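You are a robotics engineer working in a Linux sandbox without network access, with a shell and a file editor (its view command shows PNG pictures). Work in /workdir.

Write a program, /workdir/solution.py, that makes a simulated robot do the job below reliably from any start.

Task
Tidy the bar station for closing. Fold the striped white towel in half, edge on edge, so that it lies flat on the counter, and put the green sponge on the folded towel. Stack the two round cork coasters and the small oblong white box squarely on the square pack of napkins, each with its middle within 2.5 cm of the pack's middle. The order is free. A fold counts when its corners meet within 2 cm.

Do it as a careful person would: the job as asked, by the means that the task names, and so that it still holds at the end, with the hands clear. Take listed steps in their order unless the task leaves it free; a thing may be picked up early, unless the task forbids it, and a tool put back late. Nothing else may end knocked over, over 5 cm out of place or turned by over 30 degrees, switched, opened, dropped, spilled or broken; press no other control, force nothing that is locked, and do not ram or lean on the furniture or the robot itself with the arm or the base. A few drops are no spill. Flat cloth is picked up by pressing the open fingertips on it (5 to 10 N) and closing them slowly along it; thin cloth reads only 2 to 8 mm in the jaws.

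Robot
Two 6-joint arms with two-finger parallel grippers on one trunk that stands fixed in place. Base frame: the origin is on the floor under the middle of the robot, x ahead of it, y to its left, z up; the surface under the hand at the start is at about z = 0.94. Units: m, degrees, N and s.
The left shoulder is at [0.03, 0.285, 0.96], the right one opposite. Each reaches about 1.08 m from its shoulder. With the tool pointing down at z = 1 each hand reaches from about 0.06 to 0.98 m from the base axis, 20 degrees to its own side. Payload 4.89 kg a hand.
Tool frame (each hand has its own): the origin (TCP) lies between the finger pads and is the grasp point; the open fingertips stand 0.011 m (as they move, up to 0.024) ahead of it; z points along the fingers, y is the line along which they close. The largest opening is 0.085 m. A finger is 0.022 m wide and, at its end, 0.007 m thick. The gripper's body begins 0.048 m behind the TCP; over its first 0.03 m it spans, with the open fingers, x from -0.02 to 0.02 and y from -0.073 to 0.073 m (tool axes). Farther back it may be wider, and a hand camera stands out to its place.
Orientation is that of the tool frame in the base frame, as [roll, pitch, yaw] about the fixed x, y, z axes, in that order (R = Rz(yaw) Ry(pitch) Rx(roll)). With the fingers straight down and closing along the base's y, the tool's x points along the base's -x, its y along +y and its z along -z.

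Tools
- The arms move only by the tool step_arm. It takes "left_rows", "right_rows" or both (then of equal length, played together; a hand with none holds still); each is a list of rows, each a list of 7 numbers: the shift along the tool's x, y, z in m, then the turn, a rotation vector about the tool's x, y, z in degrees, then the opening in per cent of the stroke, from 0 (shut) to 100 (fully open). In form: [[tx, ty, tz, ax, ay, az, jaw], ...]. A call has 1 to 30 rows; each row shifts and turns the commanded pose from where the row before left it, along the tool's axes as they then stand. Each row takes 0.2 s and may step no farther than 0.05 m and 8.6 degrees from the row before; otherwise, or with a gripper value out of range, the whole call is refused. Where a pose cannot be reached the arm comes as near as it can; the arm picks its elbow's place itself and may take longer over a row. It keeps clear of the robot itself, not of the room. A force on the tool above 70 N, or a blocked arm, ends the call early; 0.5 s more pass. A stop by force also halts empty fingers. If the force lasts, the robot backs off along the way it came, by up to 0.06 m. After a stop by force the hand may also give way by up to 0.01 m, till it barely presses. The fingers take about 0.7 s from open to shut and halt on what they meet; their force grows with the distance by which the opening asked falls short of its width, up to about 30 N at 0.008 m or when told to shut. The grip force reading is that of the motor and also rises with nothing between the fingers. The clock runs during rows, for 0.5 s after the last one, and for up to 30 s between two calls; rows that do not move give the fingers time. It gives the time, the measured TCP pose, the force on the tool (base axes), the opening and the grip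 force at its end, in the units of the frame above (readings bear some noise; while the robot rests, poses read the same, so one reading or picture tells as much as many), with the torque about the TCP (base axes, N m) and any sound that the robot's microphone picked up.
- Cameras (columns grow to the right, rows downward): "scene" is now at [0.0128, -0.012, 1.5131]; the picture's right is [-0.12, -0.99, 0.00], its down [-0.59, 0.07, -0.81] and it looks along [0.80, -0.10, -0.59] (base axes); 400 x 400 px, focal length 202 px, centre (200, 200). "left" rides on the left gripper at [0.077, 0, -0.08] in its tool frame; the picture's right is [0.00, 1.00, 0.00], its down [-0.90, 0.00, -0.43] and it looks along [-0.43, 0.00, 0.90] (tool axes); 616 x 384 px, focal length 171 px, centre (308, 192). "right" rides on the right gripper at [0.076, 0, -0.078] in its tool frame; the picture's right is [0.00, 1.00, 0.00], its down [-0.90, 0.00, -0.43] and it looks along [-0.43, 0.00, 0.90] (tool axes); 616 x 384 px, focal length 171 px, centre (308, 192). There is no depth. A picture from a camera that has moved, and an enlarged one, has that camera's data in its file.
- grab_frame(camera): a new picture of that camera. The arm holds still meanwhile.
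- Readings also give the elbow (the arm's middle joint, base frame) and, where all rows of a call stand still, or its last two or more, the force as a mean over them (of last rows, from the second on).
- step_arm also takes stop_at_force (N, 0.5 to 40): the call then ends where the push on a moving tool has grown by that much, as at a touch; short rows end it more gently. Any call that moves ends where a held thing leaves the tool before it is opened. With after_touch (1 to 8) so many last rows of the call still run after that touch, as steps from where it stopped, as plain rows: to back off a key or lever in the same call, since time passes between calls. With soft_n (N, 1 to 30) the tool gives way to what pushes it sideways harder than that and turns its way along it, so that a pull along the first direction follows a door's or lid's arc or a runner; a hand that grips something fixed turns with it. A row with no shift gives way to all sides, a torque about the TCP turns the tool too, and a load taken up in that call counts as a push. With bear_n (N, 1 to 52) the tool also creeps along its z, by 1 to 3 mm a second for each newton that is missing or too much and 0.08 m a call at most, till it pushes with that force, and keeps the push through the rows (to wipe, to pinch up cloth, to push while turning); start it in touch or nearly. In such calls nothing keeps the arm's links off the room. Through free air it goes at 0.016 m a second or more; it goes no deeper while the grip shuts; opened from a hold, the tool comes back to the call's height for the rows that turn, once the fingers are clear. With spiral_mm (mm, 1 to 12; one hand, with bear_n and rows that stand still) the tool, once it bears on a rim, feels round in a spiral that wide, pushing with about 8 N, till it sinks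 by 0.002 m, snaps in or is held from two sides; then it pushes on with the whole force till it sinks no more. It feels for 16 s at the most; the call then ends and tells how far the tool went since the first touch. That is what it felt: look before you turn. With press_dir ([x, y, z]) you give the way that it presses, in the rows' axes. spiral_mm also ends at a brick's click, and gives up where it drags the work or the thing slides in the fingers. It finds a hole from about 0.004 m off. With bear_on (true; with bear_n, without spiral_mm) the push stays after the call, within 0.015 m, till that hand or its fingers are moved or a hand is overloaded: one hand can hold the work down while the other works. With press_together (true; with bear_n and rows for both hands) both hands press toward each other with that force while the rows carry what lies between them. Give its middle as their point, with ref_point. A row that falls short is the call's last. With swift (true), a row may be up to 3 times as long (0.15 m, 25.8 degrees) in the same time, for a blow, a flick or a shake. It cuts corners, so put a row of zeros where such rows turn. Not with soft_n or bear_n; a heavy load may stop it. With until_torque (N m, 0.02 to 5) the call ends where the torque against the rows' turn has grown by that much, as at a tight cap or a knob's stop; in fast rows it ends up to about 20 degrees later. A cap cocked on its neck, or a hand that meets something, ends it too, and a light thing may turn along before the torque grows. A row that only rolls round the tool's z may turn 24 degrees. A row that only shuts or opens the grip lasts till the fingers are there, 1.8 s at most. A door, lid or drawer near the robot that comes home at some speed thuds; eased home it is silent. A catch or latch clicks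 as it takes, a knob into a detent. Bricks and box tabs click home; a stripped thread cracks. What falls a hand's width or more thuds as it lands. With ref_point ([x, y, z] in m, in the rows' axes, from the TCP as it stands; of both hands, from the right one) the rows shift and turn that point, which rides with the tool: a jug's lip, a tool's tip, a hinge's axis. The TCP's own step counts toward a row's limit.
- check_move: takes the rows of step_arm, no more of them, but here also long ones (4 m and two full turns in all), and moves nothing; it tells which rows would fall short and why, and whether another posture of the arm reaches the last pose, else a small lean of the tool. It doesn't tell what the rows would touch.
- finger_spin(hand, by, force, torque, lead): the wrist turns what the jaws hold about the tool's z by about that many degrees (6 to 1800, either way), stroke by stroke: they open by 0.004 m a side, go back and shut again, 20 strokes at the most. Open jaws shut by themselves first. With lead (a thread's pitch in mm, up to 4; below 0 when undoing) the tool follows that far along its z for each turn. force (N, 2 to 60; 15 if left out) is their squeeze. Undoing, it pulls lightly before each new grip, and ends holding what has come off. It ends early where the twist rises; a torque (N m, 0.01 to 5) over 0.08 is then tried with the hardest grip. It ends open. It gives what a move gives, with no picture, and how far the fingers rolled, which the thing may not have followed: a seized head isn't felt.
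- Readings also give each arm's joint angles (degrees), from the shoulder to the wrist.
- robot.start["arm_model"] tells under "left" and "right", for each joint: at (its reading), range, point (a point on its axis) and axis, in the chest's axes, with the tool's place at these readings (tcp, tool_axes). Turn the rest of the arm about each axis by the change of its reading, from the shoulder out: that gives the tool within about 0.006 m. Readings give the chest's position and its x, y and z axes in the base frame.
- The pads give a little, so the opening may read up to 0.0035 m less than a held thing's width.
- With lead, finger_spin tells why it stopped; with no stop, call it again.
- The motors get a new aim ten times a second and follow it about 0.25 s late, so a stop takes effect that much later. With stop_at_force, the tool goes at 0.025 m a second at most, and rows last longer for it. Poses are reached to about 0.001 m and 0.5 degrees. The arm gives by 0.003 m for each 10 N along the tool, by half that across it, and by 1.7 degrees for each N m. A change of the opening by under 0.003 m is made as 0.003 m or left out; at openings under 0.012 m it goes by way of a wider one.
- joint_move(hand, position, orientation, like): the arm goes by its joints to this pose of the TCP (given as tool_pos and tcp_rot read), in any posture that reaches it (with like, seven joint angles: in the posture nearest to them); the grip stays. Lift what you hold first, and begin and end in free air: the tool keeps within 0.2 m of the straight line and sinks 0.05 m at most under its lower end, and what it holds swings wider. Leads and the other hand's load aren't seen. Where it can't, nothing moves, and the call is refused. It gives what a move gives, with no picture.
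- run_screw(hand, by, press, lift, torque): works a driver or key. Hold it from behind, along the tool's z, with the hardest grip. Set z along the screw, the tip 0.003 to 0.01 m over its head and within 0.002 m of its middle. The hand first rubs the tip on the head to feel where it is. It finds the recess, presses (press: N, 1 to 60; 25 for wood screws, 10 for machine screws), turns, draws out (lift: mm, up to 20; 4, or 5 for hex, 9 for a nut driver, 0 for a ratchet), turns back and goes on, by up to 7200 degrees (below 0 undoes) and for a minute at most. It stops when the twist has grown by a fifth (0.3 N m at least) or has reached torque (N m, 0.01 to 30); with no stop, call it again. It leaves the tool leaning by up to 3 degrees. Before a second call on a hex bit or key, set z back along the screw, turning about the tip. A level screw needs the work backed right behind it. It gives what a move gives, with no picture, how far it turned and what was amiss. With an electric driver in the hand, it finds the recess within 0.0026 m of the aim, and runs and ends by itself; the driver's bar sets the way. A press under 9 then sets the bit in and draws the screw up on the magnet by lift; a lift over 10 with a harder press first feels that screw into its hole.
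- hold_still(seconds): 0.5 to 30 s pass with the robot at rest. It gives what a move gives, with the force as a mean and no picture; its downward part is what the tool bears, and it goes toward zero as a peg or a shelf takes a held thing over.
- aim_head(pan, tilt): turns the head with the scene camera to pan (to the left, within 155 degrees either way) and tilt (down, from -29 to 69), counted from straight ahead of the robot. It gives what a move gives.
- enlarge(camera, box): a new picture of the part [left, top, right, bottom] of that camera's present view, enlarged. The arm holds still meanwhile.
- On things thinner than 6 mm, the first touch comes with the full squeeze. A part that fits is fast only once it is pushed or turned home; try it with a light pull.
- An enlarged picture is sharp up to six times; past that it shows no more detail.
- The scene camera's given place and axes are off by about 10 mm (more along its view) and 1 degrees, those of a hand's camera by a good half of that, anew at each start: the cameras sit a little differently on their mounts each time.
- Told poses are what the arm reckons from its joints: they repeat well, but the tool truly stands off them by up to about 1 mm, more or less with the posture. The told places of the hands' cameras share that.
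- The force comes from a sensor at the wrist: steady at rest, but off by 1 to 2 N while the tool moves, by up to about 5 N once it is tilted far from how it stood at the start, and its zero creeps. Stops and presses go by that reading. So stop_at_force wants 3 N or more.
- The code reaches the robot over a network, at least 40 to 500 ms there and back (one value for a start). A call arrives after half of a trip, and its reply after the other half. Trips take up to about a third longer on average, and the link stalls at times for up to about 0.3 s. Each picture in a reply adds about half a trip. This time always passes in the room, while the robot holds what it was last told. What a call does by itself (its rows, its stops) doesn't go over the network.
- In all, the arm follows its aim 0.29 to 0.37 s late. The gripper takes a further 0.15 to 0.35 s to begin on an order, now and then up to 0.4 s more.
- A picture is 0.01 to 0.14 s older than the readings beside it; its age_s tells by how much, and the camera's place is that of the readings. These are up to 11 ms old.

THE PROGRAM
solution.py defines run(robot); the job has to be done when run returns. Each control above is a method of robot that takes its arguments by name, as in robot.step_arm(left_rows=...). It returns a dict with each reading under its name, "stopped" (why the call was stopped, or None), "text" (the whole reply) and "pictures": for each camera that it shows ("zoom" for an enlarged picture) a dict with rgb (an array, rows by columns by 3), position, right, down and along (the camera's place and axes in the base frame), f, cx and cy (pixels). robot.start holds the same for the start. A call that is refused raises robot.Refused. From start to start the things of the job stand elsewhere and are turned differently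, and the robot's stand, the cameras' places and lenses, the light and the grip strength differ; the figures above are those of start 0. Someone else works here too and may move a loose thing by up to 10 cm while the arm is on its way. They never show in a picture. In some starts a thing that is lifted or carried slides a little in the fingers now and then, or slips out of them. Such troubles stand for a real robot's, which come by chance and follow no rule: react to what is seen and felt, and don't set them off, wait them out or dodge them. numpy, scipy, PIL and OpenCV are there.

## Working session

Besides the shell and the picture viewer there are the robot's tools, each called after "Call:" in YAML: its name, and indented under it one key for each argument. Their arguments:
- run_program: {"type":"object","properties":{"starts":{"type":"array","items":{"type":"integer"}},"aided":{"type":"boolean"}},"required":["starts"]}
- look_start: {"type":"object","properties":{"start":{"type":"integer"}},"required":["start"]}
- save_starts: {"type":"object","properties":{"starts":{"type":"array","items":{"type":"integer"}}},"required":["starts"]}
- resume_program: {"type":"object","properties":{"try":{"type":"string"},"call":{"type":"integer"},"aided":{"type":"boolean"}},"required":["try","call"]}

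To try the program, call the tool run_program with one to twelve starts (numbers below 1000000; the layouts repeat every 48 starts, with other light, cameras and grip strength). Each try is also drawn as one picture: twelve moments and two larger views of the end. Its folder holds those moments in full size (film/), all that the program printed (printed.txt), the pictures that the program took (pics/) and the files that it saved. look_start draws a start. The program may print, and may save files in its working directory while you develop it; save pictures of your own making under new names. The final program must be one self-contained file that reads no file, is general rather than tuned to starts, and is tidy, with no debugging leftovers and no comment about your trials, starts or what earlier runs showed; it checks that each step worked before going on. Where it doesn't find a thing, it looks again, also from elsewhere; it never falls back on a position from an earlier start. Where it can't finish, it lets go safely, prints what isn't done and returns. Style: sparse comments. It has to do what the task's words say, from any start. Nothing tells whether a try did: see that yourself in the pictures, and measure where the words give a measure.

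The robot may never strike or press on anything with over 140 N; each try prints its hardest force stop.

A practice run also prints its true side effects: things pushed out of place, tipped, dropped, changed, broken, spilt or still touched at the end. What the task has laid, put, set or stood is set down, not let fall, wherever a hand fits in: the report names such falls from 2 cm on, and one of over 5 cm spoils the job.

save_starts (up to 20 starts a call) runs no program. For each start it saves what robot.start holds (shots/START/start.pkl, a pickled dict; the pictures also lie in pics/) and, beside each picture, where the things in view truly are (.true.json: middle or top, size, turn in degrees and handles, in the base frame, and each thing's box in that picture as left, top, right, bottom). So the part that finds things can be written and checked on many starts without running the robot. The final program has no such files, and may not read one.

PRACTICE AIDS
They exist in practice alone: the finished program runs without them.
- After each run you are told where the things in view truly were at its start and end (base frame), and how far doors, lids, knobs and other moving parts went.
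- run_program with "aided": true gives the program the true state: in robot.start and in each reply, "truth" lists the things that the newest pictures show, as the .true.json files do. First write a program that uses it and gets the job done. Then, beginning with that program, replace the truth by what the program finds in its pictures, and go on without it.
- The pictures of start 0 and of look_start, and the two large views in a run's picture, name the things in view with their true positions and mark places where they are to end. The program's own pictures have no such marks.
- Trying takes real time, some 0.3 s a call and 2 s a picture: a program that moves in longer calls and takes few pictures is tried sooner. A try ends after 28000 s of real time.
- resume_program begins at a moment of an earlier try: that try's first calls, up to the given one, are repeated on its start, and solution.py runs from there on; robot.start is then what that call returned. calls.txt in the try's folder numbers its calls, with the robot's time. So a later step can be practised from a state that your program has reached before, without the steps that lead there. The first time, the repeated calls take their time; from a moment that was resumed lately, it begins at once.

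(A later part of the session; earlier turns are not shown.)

```bash
cd /workdir/dev; for r in $(ls ../runs/*/samples.pkl | cut -d/ -f3 | cut -d_ -f1 | uniq); do grep -q "true1" $(ls -d ../runs/${r}_* | head -1)/solution.py && python3 ana11.py $r 2>&1 | cut -c1-150; done | head -70
```

```text
038_start0
  0 sides [284. 284.] top 0.943 lean [0, 0] meas [ -8.   2.  90. -79.] true [-13.   1.   4.   2.] final 
  1 sides [263. 283.] top 0.958 lean [0, 0] meas [ -6.  -3.  86. -88.] true [-12.  -3.  -6.  -2.] final 
  2 sides [281. 281.] top 0.948 lean [0, 0] meas [nan nan nan nan] true [-13.   2.   3.   2.] final 
  3 sides [266. 282.] top 0.956 lean [0, 0] meas [nan nan nan nan] true [-5. -4. -6. -5.] final [-2. -5.  1. -4.]
38_start10
  0 sides [284. 284.] top 0.943 lean [10, 5] meas [-4. -1.  2. -1.] true [-8. -1.  2. -1.] final 
  1 sides [263. 283.] top 0.954 lean [10, 10] meas [-2. -8.  0. -6.] true [-4. -7.  2. -6.] final 
  2 sides [274. 281.] top 0.951 lean [15, 5] meas [-9. -2.  1. -2.] true [-12.  -2.   2.  -2.] final 
  3 sides [274. 280.] top 0.952 lean [15, 5] meas [-9. -2.  2. -2.] true [-14.  -1.   2.  -1.] final [-0. -5.  7. -4.]
8_start106
  0 sides [284. 284.] top 0.943 lean [10, 5] meas [-15.   1.  53. -65.] true [-19.   3.   3.   4.] final 
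  1 sides [269. 283.] top 0.952 lean [10, 5] meas [ -3.  -6.  57. -65.] true [-8. -5.  1. -4.] final 
  2 sides [274. 282.] top 0.948 lean [10, 5] meas [-11.  -1.  66. -63.] true [-17.  -1.   0.  -0.] final 
  3 sides [273. 281.] top 0.95 lean [5, 0] meas [-15.   3.  75. -55.] true [-20.   4.   4.   4.] final 
38_start23
  0 sides [284. 284.] top 0.943 lean [0, 0] meas [-3. -2.  5.  2.] true [-4. -1.  7. -1.] final 
  1 sides [276. 280.] top 0.947 lean [0, 0] meas [ 0. -1.  5.  6.] true [-3. -0.  6. -2.] final 
  2 sides [268. 280.] top 0.949 lean [0, 0] meas [ 3. -5. -0.  3.] true [-7. -4.  2.  0.] final 
  3 sides [263. 266.] top 0.951 lean [0, 0] meas [ 19. -21.  -5.  -2.] true [-3. -6. -2.  0.] final [ 5. -8. -2. -7.]
38_start25
  0 sides [284. 284.] top 0.943 lean [0, 0] meas [-10.  -2.  -8.  -6.] true [-15.  -3.  -7.  -2.] final 
  1 sides [263. 282.] top 0.954 lean [0, 0] meas [ 1. -1.  1. -2.] true [-4. -1.  1. -2.] final 
  2 sides [276. 282.] top 0.948 lean [0, 0] meas [-3.  1.  3. -3.] true [-8. -2.  3. -1.] final 
  3 sides [263. 283.] top 0.954 lean [0, 0] meas [ 1. -4. -2. -8.] true [-4. -5. -1. -4.] final [ 5. -5.  3. -6.]
38_start49
  0 sides [283. 284.] top 0.943 lean [0, 0] meas [-4. -1.  8. -5.] true [-2. -2.  7. -2.] final 
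  1 sides [259. 283.] top 0.951 lean [0, 0] meas [-15.  -1.   4.  -4.] true [-14.  -0.   5.  -1.] final 
  2 sides [269. 273.] top 0.948 lean [0, 0] meas [ -6. -17.   5.  -2.] true [-13.  -0.   5.  -1.] final 
  3 sides [274. 275.] top 0.947 lean [0, 0] meas [-7. -8.  9. -2.] true [-12.   0.   6.  -0.] final [-7. -1.  9. -2.]
38_start51
  0 sides [284. 284.] top 0.943 lean [0, 0] meas [nan nan nan nan] true [ -1. -12. -12. -13.] final 
  1 sides [278. 280.] top 0.947 lean [0, 0] meas [-15. -11.   2.   2.] true [-15.   3.   2.   3.] final 
  2 sides [271. 280.] top 0.95 lean [0, 0] meas [nan nan nan nan] true [-11.  -3.  -7.  -4.] final 
  3 sides [278. 281.] top 0.947 lean [0, 0] meas [nan nan nan nan] true [-12.  -2.  -4.  -2.] final [-11.  -2.  -4.  -3.]
38_start53
  0 sides [284. 284.] top 0.943 lean [0, 0] meas [-8. -2.  7. -2.] true [-6.  1.  8.  0.] final 
  1 sides [261. 282.] top 0.951 lean [0, 0] meas [-20.   2.   5.   0.] true [-18.   3.   5.   3.] final 
  2 sides [260. 273.] top 0.955 lean [0, 0] meas [nan nan nan nan] true [-5. -7. -4. -7.] final 
  3 sides [271. 275.] top 0.951 lean [0, 0] meas [nan nan nan nan] true [-12.  -0.   6.   0.] final [ 1. -3.  9. -3.]
```

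Call:
run_program:
  starts: [311,312,313,314,315,316,317,322,327,332,336,346]

```text
start 311: the program ran to its end; ended at 332 s after 147 calls; force stops 0; side effects: none; picture: runs/084_start311/film.png
truly, at the start (base frame, m): bar towel middle [0.716, -0.017, 0.941], its own corners [[0.931, -0.026, 0.941], [0.719, 0.189, 0.941], [0.513, -0.006, 0.941], [0.724, -0.221, 0.943]], 100% lying open; coaster middle [0.833, -0.252, 0.943], turned 111.0 degrees; napkin pack middle [0.919, -0.116, 0.96], turned -30.0 degrees; coaster middle [1.033, -0.383, 0.943], turned -3.0 degrees; cocktail pick box middle [0.985, 0.199, 0.955], turned 135.0 degrees; sponge middle [1.03, 0.385, 0.956]
truly, at the end (base frame, m): bar towel middle [0.683, -0.045, 0.943], its own corners [[0.838, -0.108, 0.943], [0.639, 0.102, 0.943], [0.629, 0.111, 0.941], [0.836, -0.109, 0.941]], 51% lying open; coaster middle [0.918, -0.114, 0.983], turned 110.0 degrees; napkin pack middle [0.919, -0.116, 0.96], turned -30.0 degrees; coaster middle [0.918, -0.115, 0.989], turned -15.0 degrees; cocktail pick box middle [0.916, -0.113, 1.007], turned 60.0 degrees; sponge middle [0.684, -0.044, 0.958]
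truly, parts that move: rinser plate slides from 0 (shut) to 6 (open) mm: -0 at the start, -0 to -0 on the way, -0 at the end

start 312: the program ran to its end; ended at 547 s after 237 calls; force stops 0; side effects: none; picture: runs/084_start312/film.png
truly, at the start (base frame, m): bar towel middle [0.956, -0.131, 0.941], its own corners [[0.81, 0.026, 0.941], [0.808, -0.275, 0.941], [1.092, -0.283, 0.941], [1.094, 0.018, 0.943]], 100% lying open; mixing counter top [0.74, 0.7, 0.94], turned -90.0 degrees; coaster middle [1.018, 0.148, 0.943], turned -144.0 degrees; napkin pack middle [0.73, 0.235, 0.96], turned -23.0 degrees; coaster middle [1.014, 0.371, 0.943], turned 100.0 degrees; cocktail pick box middle [0.435, 0.051, 0.955], turned -90.0 degrees; sponge middle [0.689, -0.13, 0.956]; rinser plate middle [0.805, 0.388, 0.963], slid to -0.0 (shut 0.0, open 0.006); small shaker tin middle [0.725, 0.625, 1.183], turned -90.0 degrees; shaker tin middle [0.725, 0.625, 1.05], turned -90.0 degrees
truly, at the end (base frame, m): bar towel middle [0.795, -0.072, 0.942], its own corners [[0.876, 0.077, 0.941], [0.856, -0.224, 0.941], [0.858, -0.222, 0.943], [0.864, 0.08, 0.945]], 51% lying open; coaster middle [0.73, 0.233, 0.983], turned -120.0 degrees; napkin pack middle [0.73, 0.235, 0.96], turned -23.0 degrees; coaster middle [0.73, 0.234, 0.989], turned 141.0 degrees; cocktail pick box middle [0.73, 0.233, 1.007], turned -113.0 degrees; sponge middle [0.798, -0.072, 0.958]; small shaker tin middle [0.725, 0.625, 1.183], turned -90.0 degrees
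truly, parts that move: rinser plate slides from 0 (shut) to 6 (open) mm: -0 at the start, -0 to -0 on the way, -0 at the end
Trouble: the fingers met something on their way down
Trouble: the fingers met something on their way down

start 313: the program ran to its end; ended at 446 s after 190 calls; force stops 0; side effects: none; picture: runs/084_start313/film.png
truly, at the start (base frame, m): bar towel middle [0.956, -0.131, 0.941], its own corners [[0.81, 0.026, 0.941], [0.808, -0.275, 0.941], [1.092, -0.283, 0.941], [1.094, 0.018, 0.943]], 100% lying open; mixing counter top [0.74, 0.7, 0.94], turned -90.0 degrees; coaster middle [1.063, 0.113, 0.943], turned 19.0 degrees; napkin pack middle [0.822, 0.092, 0.96], turned 64.0 degrees; coaster middle [0.969, 0.262, 0.943], turned 136.0 degrees; cocktail pick box middle [0.421, 0.054, 0.955], turned -90.0 degrees; sponge middle [0.693, 0.049, 0.956]; rinser plate middle [0.805, 0.388, 0.963], slid to -0.0 (shut 0.0, open 0.006)
truly, at the end (base frame, m): bar towel middle [0.761, -0.13, 0.942], its own corners [[0.842, 0.02, 0.941], [0.825, -0.282, 0.941], [0.827, -0.278, 0.943], [0.828, 0.023, 0.945]], 52% lying open; mixing counter top [0.74, 0.7, 0.94], turned -90.0 degrees; coaster middle [0.819, 0.089, 0.989], turned 18.0 degrees; napkin pack middle [0.822, 0.092, 0.96], turned 64.0 degrees; coaster middle [0.819, 0.088, 0.983], turned 120.0 degrees; cocktail pick box middle [0.821, 0.088, 1.007], turned -116.0 degrees; sponge middle [0.762, -0.131, 0.958]; small shaker tin middle [0.725, 0.625, 1.183], turned -90.0 degrees
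truly, parts that move: rinser plate slides from 0 (shut) to 6 (open) mm: -0 at the start, -0 to -0 on the way, -0 at the end
Trouble: the fingers met something on their way down
Trouble: a move fell short: stopped in row 7 (left hand): the held thing left the tool; the commanded pose is now the measured one

start 314: the program ran to its end; ended at 243 s after 124 calls; force stops 0; side effects: none; picture: runs/084_start314/film.png
truly, at the start (base frame, m): bar towel middle [0.544, 0.282, 0.941], its own corners [[0.689, 0.124, 0.941], [0.692, 0.425, 0.941], [0.408, 0.433, 0.941], [0.406, 0.132, 0.943]], 100% lying open; coaster middle [0.58, -0.016, 0.943], turned 84.0 degrees; napkin pack middle [0.725, -0.015, 0.96], turned -106.0 degrees; coaster middle [0.492, -0.188, 0.943], turned 65.0 degrees; cocktail pick box middle [0.879, -0.013, 0.955], turned 90.0 degrees; sponge middle [0.751, 0.143, 0.956]
truly, at the end (base frame, m): bar towel middle [0.5, 0.281, 0.942], its own corners [[0.574, 0.126, 0.943], [0.57, 0.428, 0.943], [0.563, 0.432, 0.941], [0.567, 0.13, 0.941]], 50% lying open; mixing counter top [0.76, -0.55, 0.94], turned 90.0 degrees; coaster middle [0.727, -0.017, 0.983], turned 63.0 degrees; napkin pack middle [0.725, -0.015, 0.96], turned -106.0 degrees; coaster middle [0.727, -0.016, 0.989], turned 63.0 degrees; cocktail pick box middle [0.726, -0.016, 1.007], turned 74.0 degrees; sponge middle [0.506, 0.282, 0.958]; ice block middle [0.64, -0.458, 1.01], turned 85.0 degrees; cutting board middle [0.579, -0.534, 0.96], turned 92.0 degrees; small shaker tin middle [0.775, -0.475, 1.183], turned 90.0 degrees; rinser plate middle [0.695, -0.238, 0.963], slid to -0.0 (shut 0.0, open 0.006); shaker tin middle [0.775, -0.475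, 1.05], turned 90.0 degrees
truly, parts that move: rinser plate slides from 0 (shut) to 6 (open) mm: -0 at the start, -0 to -0 on the way, -0 at the end

start 315: the program ran to its end; ended at 245 s after 121 calls; force stops 0; side effects: none; picture: runs/084_start315/film.png
truly, at the start (base frame, m): bar towel middle [0.544, 0.231, 0.941], its own corners [[0.69, 0.073, 0.941], [0.692, 0.375, 0.941], [0.408, 0.383, 0.941], [0.406, 0.082, 0.943]], 100% lying open; coaster middle [0.451, -0.092, 0.943], turned 117.0 degrees; napkin pack middle [0.694, 0.007, 0.96], turned 162.0 degrees; coaster middle [0.513, -0.284, 0.943], turned 79.0 degrees; cocktail pick box middle [0.934, 0.293, 0.955], turned 90.0 degrees; sponge middle [0.94, 0.194, 0.956]; rinser plate middle [0.695, -0.288, 0.963], slid to -0.0 (shut 0.0, open 0.006)
truly, at the end (base frame, m): bar towel middle [0.51, 0.236, 0.942], its own corners [[0.573, 0.077, 0.942], [0.579, 0.379, 0.943], [0.579, 0.388, 0.941], [0.583, 0.087, 0.941]], 55% lying open; coaster middle [0.696, 0.009, 0.983], turned 117.0 degrees; napkin pack middle [0.694, 0.007, 0.96], turned 162.0 degrees; coaster middle [0.695, 0.007, 0.989], turned 78.0 degrees; cocktail pick box middle [0.694, 0.008, 1.007], turned 72.0 degrees; sponge middle [0.516, 0.237, 0.958]; ice block middle [0.64, -0.508, 1.01], turned 85.0 degrees; cutting board middle [0.579, -0.584, 0.96], turned 92.0 degrees; rinser plate middle [0.695, -0.288, 0.963], slid to -0.0 (shut 0.0, open 0.006); small shaker tin middle [0.775, -0.525, 1.183], turned 90.0 degrees
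truly, parts that move: rinser plate slides from 0 (shut) to 6 (open) mm: -0 at the start, -0 to -0 on the way, -0 at the end

start 316: the program ran to its end; ended at 270 s after 130 calls; force stops 0; side effects: none; picture: runs/084_start316/film.png
truly, at the start (base frame, m): bar towel middle [0.544, 0.231, 0.941], its own corners [[0.69, 0.073, 0.941], [0.692, 0.375, 0.941], [0.408, 0.383, 0.941], [0.406, 0.082, 0.943]], 100% lying open; mixing counter top [0.76, -0.6, 0.94], turned 90.0 degrees; coaster middle [0.475, -0.006, 0.943], turned 129.0 degrees; napkin pack middle [0.649, 0.011, 0.96], turned 29.0 degrees; coaster middle [0.494, -0.163, 0.943], turned -2.0 degrees; cocktail pick box middle [0.874, -0.085, 0.955], turned 90.0 degrees; sponge middle [0.908, 0.145, 0.956]; rinser plate middle [0.695, -0.288, 0.963], slid to -0.0 (shut 0.0, open 0.006); ice block middle [0.64, -0.508, 1.01], turned 85.0 degrees; small shaker tin middle [0.775, -0.525, 1.183], turned 90.0 degrees; shaker tin middle [0.775, -0.525, 1.05], turned 90.0 degrees
truly, at the end (base frame, m): bar towel middle [0.504, 0.232, 0.942], its own corners [[0.569, 0.073, 0.943], [0.578, 0.375, 0.943], [0.574, 0.38, 0.941], [0.565, 0.078, 0.941]], 51% lying open; coaster middle [0.651, 0.012, 0.983], turned 118.0 degrees; napkin pack middle [0.649, 0.011, 0.96], turned 29.0 degrees; coaster middle [0.65, 0.013, 0.989], turned -4.0 degrees; cocktail pick box middle [0.65, 0.012, 1.007], turned 120.0 degrees; sponge middle [0.507, 0.236, 0.958]; ice block middle [0.64, -0.508, 1.01], turned 85.0 degrees; cutting board middle [0.579, -0.584, 0.96], turned 92.0 degrees; rinser plate middle [0.695, -0.288, 0.963], slid to -0.0 (shut 0.0, open 0.006); small shaker tin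 middle [0.775, -0.525, 1.183], turned 90.0 degrees
truly, parts that move: rinser plate slides from 0 (shut) to 6 (open) mm: -0 at the start, -0 to -0 on the way, -0 at the end
Trouble: the fingers met something on their way down

start 317: the program ran to its end; ended at 264 s after 142 calls; force stops 0; side effects: none; picture: runs/084_start317/film.png
truly, at the start (base frame, m): bar towel middle [0.544, 0.282, 0.941], its own corners [[0.689, 0.124, 0.941], [0.692, 0.425, 0.941], [0.408, 0.433, 0.941], [0.406, 0.132, 0.943]], 100% lying open; mixing counter top [0.76, -0.55, 0.94], turned 90.0 degrees; coaster middle [0.574, -0.025, 0.943], turned -110.0 degrees; napkin pack middle [0.837, 0.063, 0.96], turned -122.0 degrees; coaster middle [0.464, -0.275, 0.943], turned 9.0 degrees; cocktail pick box middle [0.881, 0.203, 0.955], turned 90.0 degrees; sponge middle [0.766, 0.407, 0.956]; rinser plate middle [0.695, -0.238, 0.963], slid to -0.0 (shut 0.0, open 0.006); ice block middle [0.64, -0.458, 1.01], turned 85.0 degrees
truly, at the end (base frame, m): bar towel middle [0.504, 0.279, 0.942], its own corners [[0.569, 0.123, 0.943], [0.576, 0.425, 0.943], [0.585, 0.421, 0.941], [0.56, 0.12, 0.941]], 52% lying open; mixing counter top [0.76, -0.55, 0.94], turned 90.0 degrees; coaster middle [0.837, 0.062, 0.983], turned -119.0 degrees; napkin pack middle [0.837, 0.063, 0.96], turned -122.0 degrees; coaster middle [0.837, 0.064, 0.989], turned 6.0 degrees; cocktail pick box middle [0.837, 0.063, 1.007], turned 58.0 degrees; sponge middle [0.507, 0.279, 0.958]; ice block middle [0.64, -0.458, 1.01], turned 85.0 degrees; cutting board middle [0.579, -0.534, 0.96], turned 92.0 degrees; small shaker tin middle [0.775, -0.475, 1.183], turned 90.0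 degrees; rinser plate middle [0.695, -0.238, 0.963], slid to -0.0 (shut 0.0, open 0.006); shaker tin middle [0.775, -0.475, 1.05], turned 90.0 degrees
truly, parts that move: rinser plate slides from 0 (shut) to 6 (open) mm: -0 at the start, -0 to -0 on the way, -0 at the end
Trouble: the second coaster is not in the fingers

start 322: the program ran to its end; ended at 347 s after 160 calls; force stops 0; side effects: none; picture: runs/084_start322/film.png
truly, at the start (base frame, m): bar towel middle [0.956, -0.131, 0.941], its own corners [[0.81, 0.026, 0.941], [0.808, -0.275, 0.941], [1.092, -0.283, 0.941], [1.094, 0.018, 0.943]], 100% lying open; mixing counter top [0.74, 0.7, 0.94], turned -90.0 degrees; coaster middle [1.029, 0.089, 0.943], turned 173.0 degrees; napkin pack middle [0.593, 0.239, 0.96], turned -150.0 degrees; coaster middle [0.95, 0.271, 0.943], turned -71.0 degrees; cocktail pick box middle [0.423, 0.095, 0.955], turned -90.0 degrees; sponge middle [0.58, -0.221, 0.956]; rinser plate middle [0.805, 0.388, 0.963], slid to -0.0 (shut 0.0, open 0.006); small shaker tin middle [0.725, 0.625, 1.183], turned -90.0 degrees
truly, at the end (base frame, m): bar towel middle [0.766, -0.124, 0.942], its own corners [[0.846, 0.028, 0.941], [0.835, -0.273, 0.941], [0.828, -0.274, 0.943], [0.833, 0.027, 0.945]], 51% lying open; coaster middle [0.593, 0.237, 0.989], turned 178.0 degrees; napkin pack middle [0.593, 0.239, 0.96], turned -150.0 degrees; coaster middle [0.593, 0.237, 0.983], turned -82.0 degrees; cocktail pick box middle [0.592, 0.24, 1.007], turned -60.0 degrees; sponge middle [0.771, -0.123, 0.958]; small shaker tin middle [0.725, 0.625, 1.183], turned -90.0 degrees
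truly, parts that move: rinser plate slides from 0 (shut) to 6 (open) mm: -0 at the start, -0 to -0 on the way, -0 at the end

start 327: the program ran to its end; ended at 367 s after 162 calls; force stops 0; side effects: none; picture: runs/084_start327/film.png
truly, at the start (base frame, m): bar towel middle [0.956, -0.131, 0.941], its own corners [[0.81, 0.026, 0.941], [0.808, -0.275, 0.941], [1.092, -0.283, 0.941], [1.094, 0.018, 0.943]], 100% lying open; mixing counter top [0.74, 0.7, 0.94], turned -90.0 degrees; coaster middle [0.901, 0.165, 0.943], turned 3.0 degrees; napkin pack middle [0.718, 0.151, 0.96], turned -111.0 degrees; coaster middle [1.06, 0.327, 0.943], turned 112.0 degrees; cocktail pick box middle [0.424, 0.021, 0.955], turned -90.0 degrees; sponge middle [0.56, 0.006, 0.956]; small shaker tin middle [0.725, 0.625, 1.183], turned -90.0 degrees; rinser plate middle [0.805, 0.388, 0.963], slid to -0.0 (shut 0.0, open 0.006)
truly, at the end (base frame, m): bar towel middle [0.789, -0.085, 0.942], its own corners [[0.868, 0.068, 0.941], [0.859, -0.234, 0.941], [0.852, -0.234, 0.943], [0.855, 0.067, 0.945]], 52% lying open; coaster middle [0.714, 0.149, 0.983], turned 3.0 degrees; napkin pack middle [0.718, 0.15, 0.96], turned -111.0 degrees; coaster middle [0.715, 0.152, 0.989], turned 111.0 degrees; cocktail pick box middle [0.717, 0.153, 1.007], turned -110.0 degrees; sponge middle [0.792, -0.087, 0.958]; small shaker tin middle [0.725, 0.625, 1.183], turned -90.0 degrees
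truly, parts that move: rinser plate slides from 0 (shut) to 6 (open) mm: -0 at the start, -0 to -0 on the way, -0 at the end

start 332: the program ran to its end; ended at 415 s after 201 calls; force stops 0; side effects: none; picture: runs/084_start332/film.png
truly, at the start (base frame, m): bar towel middle [0.956, -0.131, 0.941], its own corners [[0.81, 0.026, 0.941], [0.808, -0.275, 0.941], [1.092, -0.283, 0.941], [1.094, 0.018, 0.943]], 100% lying open; mixing counter top [0.74, 0.7, 0.94], turned -90.0 degrees; coaster middle [0.975, 0.198, 0.943], turned 74.0 degrees; napkin pack middle [0.597, 0.015, 0.96], turned 163.0 degrees; coaster middle [1.018, 0.36, 0.943], turned 104.0 degrees; cocktail pick box middle [0.446, 0.021, 0.955], turned -90.0 degrees; sponge middle [0.648, -0.21, 0.956]; rinser plate middle [0.805, 0.388, 0.963], slid to -0.0 (shut 0.0, open 0.006); small shaker tin middle [0.725, 0.625, 1.183], turned -90.0 degrees
truly, at the end (base frame, m): bar towel middle [0.796, -0.066, 0.942], its own corners [[0.876, 0.086, 0.941], [0.862, -0.216, 0.941], [0.858, -0.217, 0.943], [0.866, 0.084, 0.945]], 52% lying open; mixing counter top [0.74, 0.7, 0.94], turned -90.0 degrees; coaster middle [0.595, 0.015, 0.983], turned 61.0 degrees; napkin pack middle [0.597, 0.015, 0.96], turned 163.0 degrees; coaster middle [0.595, 0.015, 0.989], turned 96.0 degrees; cocktail pick box middle [0.597, 0.015, 1.007], turned -107.0 degrees; sponge middle [0.8, -0.066, 0.958]; small shaker tin middle [0.725, 0.625, 1.183], turned -90.0 degrees
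truly, parts that move: rinser plate slides from 0 (shut) to 6 (open) mm: -0 at the start, -0 to -0 on the way, -0 at the end
Trouble: the fingers met something on their way down
Trouble: the fingers met something on their way down
Trouble: the fingers met something on their way down

start 336: the program ran to its end; ended at 381 s after 163 calls; force stops 0; side effects: none; picture: runs/084_start336/film.png
truly, at the start (base frame, m): bar towel middle [0.956, -0.131, 0.941], its own corners [[0.81, 0.026, 0.941], [0.808, -0.275, 0.941], [1.092, -0.283, 0.941], [1.094, 0.018, 0.943]], 100% lying open; mixing counter top [0.74, 0.7, 0.94], turned -90.0 degrees; coaster middle [1.065, 0.153, 0.943], turned 76.0 degrees; napkin pack middle [0.558, 0.174, 0.96], turned -180.0 degrees; coaster middle [1.055, 0.328, 0.943], turned -45.0 degrees; cocktail pick box middle [0.57, 0.008, 0.955], turned -90.0 degrees; sponge middle [0.449, -0.214, 0.956]; rinser plate middle [0.805, 0.388, 0.963], slid to -0.0 (shut 0.0, open 0.006); small shaker tin middle [0.725, 0.625, 1.183], turned -90.0 degrees; shaker tin middle [0.725, 0.625, 1.05], turned -90.0 degrees
truly, at the end (base frame, m): bar towel middle [0.793, -0.063, 0.942], its own corners [[0.864, 0.093, 0.941], [0.861, -0.209, 0.941], [0.859, -0.215, 0.943], [0.862, 0.087, 0.944]], 53% lying open; coaster middle [0.556, 0.171, 0.983], turned 86.0 degrees; napkin pack middle [0.558, 0.174, 0.96], turned -180.0 degrees; coaster middle [0.555, 0.174, 0.989], turned -46.0 degrees; cocktail pick box middle [0.556, 0.173, 1.007], turned -90.0 degrees; sponge middle [0.797, -0.063, 0.958]; small shaker tin middle [0.725, 0.625, 1.183], turned -90.0 degrees
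truly, parts that move: rinser plate slides from 0 (shut) to 6 (open) mm: -0 at the start, -0 to -0 on the way, -0 at the end

start 346: the program ran to its end; ended at 365 s after 178 calls; force stops 0; side effects: none; picture: runs/084_start346/film.png
truly, at the start (base frame, m): bar towel middle [0.956, -0.131, 0.941], its own corners [[0.81, 0.026, 0.941], [0.808, -0.275, 0.941], [1.092, -0.283, 0.941], [1.094, 0.018, 0.943]], 100% lying open; mixing counter top [0.74, 0.7, 0.94], turned -90.0 degrees; coaster middle [0.843, 0.165, 0.943], turned -18.0 degrees; napkin pack middle [0.688, -0.043, 0.96], turned 73.0 degrees; coaster middle [1.015, 0.386, 0.943], turned -85.0 degrees; cocktail pick box middle [0.422, 0.024, 0.955], turned -90.0 degrees; sponge middle [0.672, -0.265, 0.956]; rinser plate middle [0.805, 0.388, 0.963], slid to -0.0 (shut 0.0, open 0.006)
truly, at the end (base frame, m): bar towel middle [0.821, 0.006, 0.942], its own corners [[0.917, 0.146, 0.941], [0.879, -0.154, 0.942], [0.88, -0.138, 0.943], [0.881, 0.164, 0.944]], 53% lying open; mixing counter top [0.74, 0.7, 0.94], turned -90.0 degrees; coaster middle [0.687, -0.042, 0.983], turned -17.0 degrees; napkin pack middle [0.688, -0.043, 0.96], turned 73.0 degrees; coaster middle [0.688, -0.042, 0.989], turned -86.0 degrees; cocktail pick box middle [0.688, -0.042, 1.007], turned -106.0 degrees; sponge middle [0.822, 0.014, 0.958]; small shaker tin middle [0.725, 0.625, 1.183], turned -90.0 degrees
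truly, parts that move: rinser plate slides from 0 (shut) to 6 (open) mm: -0 at the start, -0 to -0 on the way, -0 at the end
```

```bash
cd /workdir; cmp solution.py dev/old/final_g.py && echo same; wc solution.py; ls runs | tail -15; ls runs/084_start346; ls runs/084_start346/pics; cat runs/084_start346/printed.txt; cat runs/084_start346/calls.txt | cut -c1-200 | head -100
```

```text
same
 1480  8476 73113 solution.py
081_start299
082_start302
083_start309
084_start311
084_start312
084_start313
084_start314
084_start315
084_start316
084_start317
084_start322
084_start327
084_start332
084_start336
084_start346
calls.txt
film
film.png
pics
printed.txt
solution.py
000_left.json
000_left.png
000_right.json
000_right.png
000_scene.json
000_scene.png
002_left.json
002_left.png
003_right.json
003_right.png
006_left.json
006_left.png
007_right.json
007_right.png
009_left.json
009_left.png
010_right.json
010_right.png
013_left.json
013_left.png
014_right.json
014_right.png
016_left.json
016_left.png
017_right.json
017_right.png
020_left.json
020_left.png
021_right.json
021_right.png
036_left.json
036_left.png
037_right.json
037_right.png
040_left.json
040_left.png
041_right.json
041_right.png
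052_left.json
052_left.png
053_right.json
053_right.png
056_left.json
056_left.png
057_right.json
057_right.png
078_left.json
078_left.png
079_right.json
079_right.png
082_right.json
082_right.png
092_right.json
092_right.png
095_left.json
095_left.png
096_right.json
096_right.png
098_left.json
098_left.png
099_right.json
099_right.png
110_left.json
110_left.png
111_right.json
111_right.png
115_left.json
115_left.png
116_right.json
116_right.png
118_left.json
118_left.png
119_right.json
119_right.png
123_left.json
123_left.png
130_left.json
130_left.png
132_left.json
132_left.png
139_left.json
139_left.png
142_left.json
142_left.png
149_left.json
149_left.png
151_left.json
151_left.png
152_right.json
152_right.png
166_left.json
166_left.png
167_right.json
167_right.png
171_left.json
171_left.png
172_right.json
172_right.png
174_left.json
174_left.png
175_right.json
175_right.png
178_left.json
178_left.png
180_left.json
180_left.png
181_right.json
181_right.png
183_left.json
183_left.png
189_left.json
189_left.png
193_left.json
193_left.png
195_left.json
195_left.png
196_right.json
196_right.png
199_left.json
199_left.png
200_right.json
200_right.png
202_left.json
202_left.png
203_right.json
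203_right.png
205_left.json
205_left.png
206_right.json
206_right.png
208_left.json
208_left.png
209_right.json
209_right.png
1 2.0 s step_arm
2 2.1 s grab_frame
3 2.4 s grab_frame
4 6.3 s step_arm
5 6.5 s grab_frame
6 6.7 s grab_frame
7 9.7 s step_arm
8 9.8 s grab_frame
9 10.1 s grab_frame
10 13.4 s step_arm
11 13.5 s grab_frame
12 13.8 s grab_frame
13 17.5 s step_arm
14 17.6 s grab_frame
15 17.9 s grab_frame
16 42.0 s step_arm
17 42.2 s grab_frame
18 42.4 s grab_frame
19 45.1 s step_arm
20 48.3 s step_arm
21 49.5 s step_arm
22 50.8 s step_arm
23 52.6 s step_arm
24 54.5 s step_arm
25 57.1 s step_arm
26 59.4 s step_arm
27 62.4 s step_arm
28 64.2 s step_arm
29 67.1 s step_arm
30 67.2 s grab_frame
31 67.5 s grab_frame
32 71.5 s step_arm
33 71.6 s grab_frame
34 71.8 s grab_frame
35 74.6 s step_arm
36 76.9 s step_arm
37 79.2 s step_arm
38 80.6 s step_arm
39 84.0 s step_arm
40 85.9 s step_arm
41 88.3 s step_arm
42 88.5 s grab_frame
43 88.7 s grab_frame
44 91.5 s step_arm
45 91.7 s grab_frame
46 91.9 s grab_frame
47 94.8 s step_arm
48 96.8 s step_arm
49 98.9 s step_arm
50 100.4 s step_arm
51 109.6 s step_arm
52 111.5 s step_arm
53 114.3 s step_arm
54 115.6 s step_arm
55 119.8 s step_arm
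56 122.1 s step_arm
57 123.9 s step_arm
58 126.3 s step_arm
59 129.2 s step_arm
60 132.6 s step_arm
61 135.1 s step_arm
62 135.2 s grab_frame
63 135.4 s grab_frame
64 141.0 s step_arm
65 141.1 s grab_frame
66 143.1 s step_arm
67 146.5 s step_arm
68 149.2 s step_arm
69 154.6 s step_arm
70 157.6 s step_arm
71 159.9 s step_arm
72 162.7 s step_arm
73 162.9 s grab_frame
74 169.4 s step_arm
75 169.6 s grab_frame
76 169.8 s grab_frame
77 173.1 s step_arm
78 173.2 s grab_frame
79 173.4 s grab_frame
80 175.4 s step_arm
81 178.7 s step_arm
82 180.1 s step_arm
83 181.3 s step_arm
84 183.2 s step_arm
85 185.0 s step_arm
86 187.7 s step_arm
87 190.0 s step_arm
88 190.1 s grab_frame
89 190.3 s grab_frame
90 192.3 s step_arm
91 194.1 s step_arm
92 197.0 s step_arm
93 197.1 s grab_frame
94 197.3 s grab_frame
95 199.3 s step_arm
96 199.5 s grab_frame
97 199.7 s grab_frame
98 208.3 s step_arm
99 209.4 s step_arm
100 209.6 s grab_frame
```

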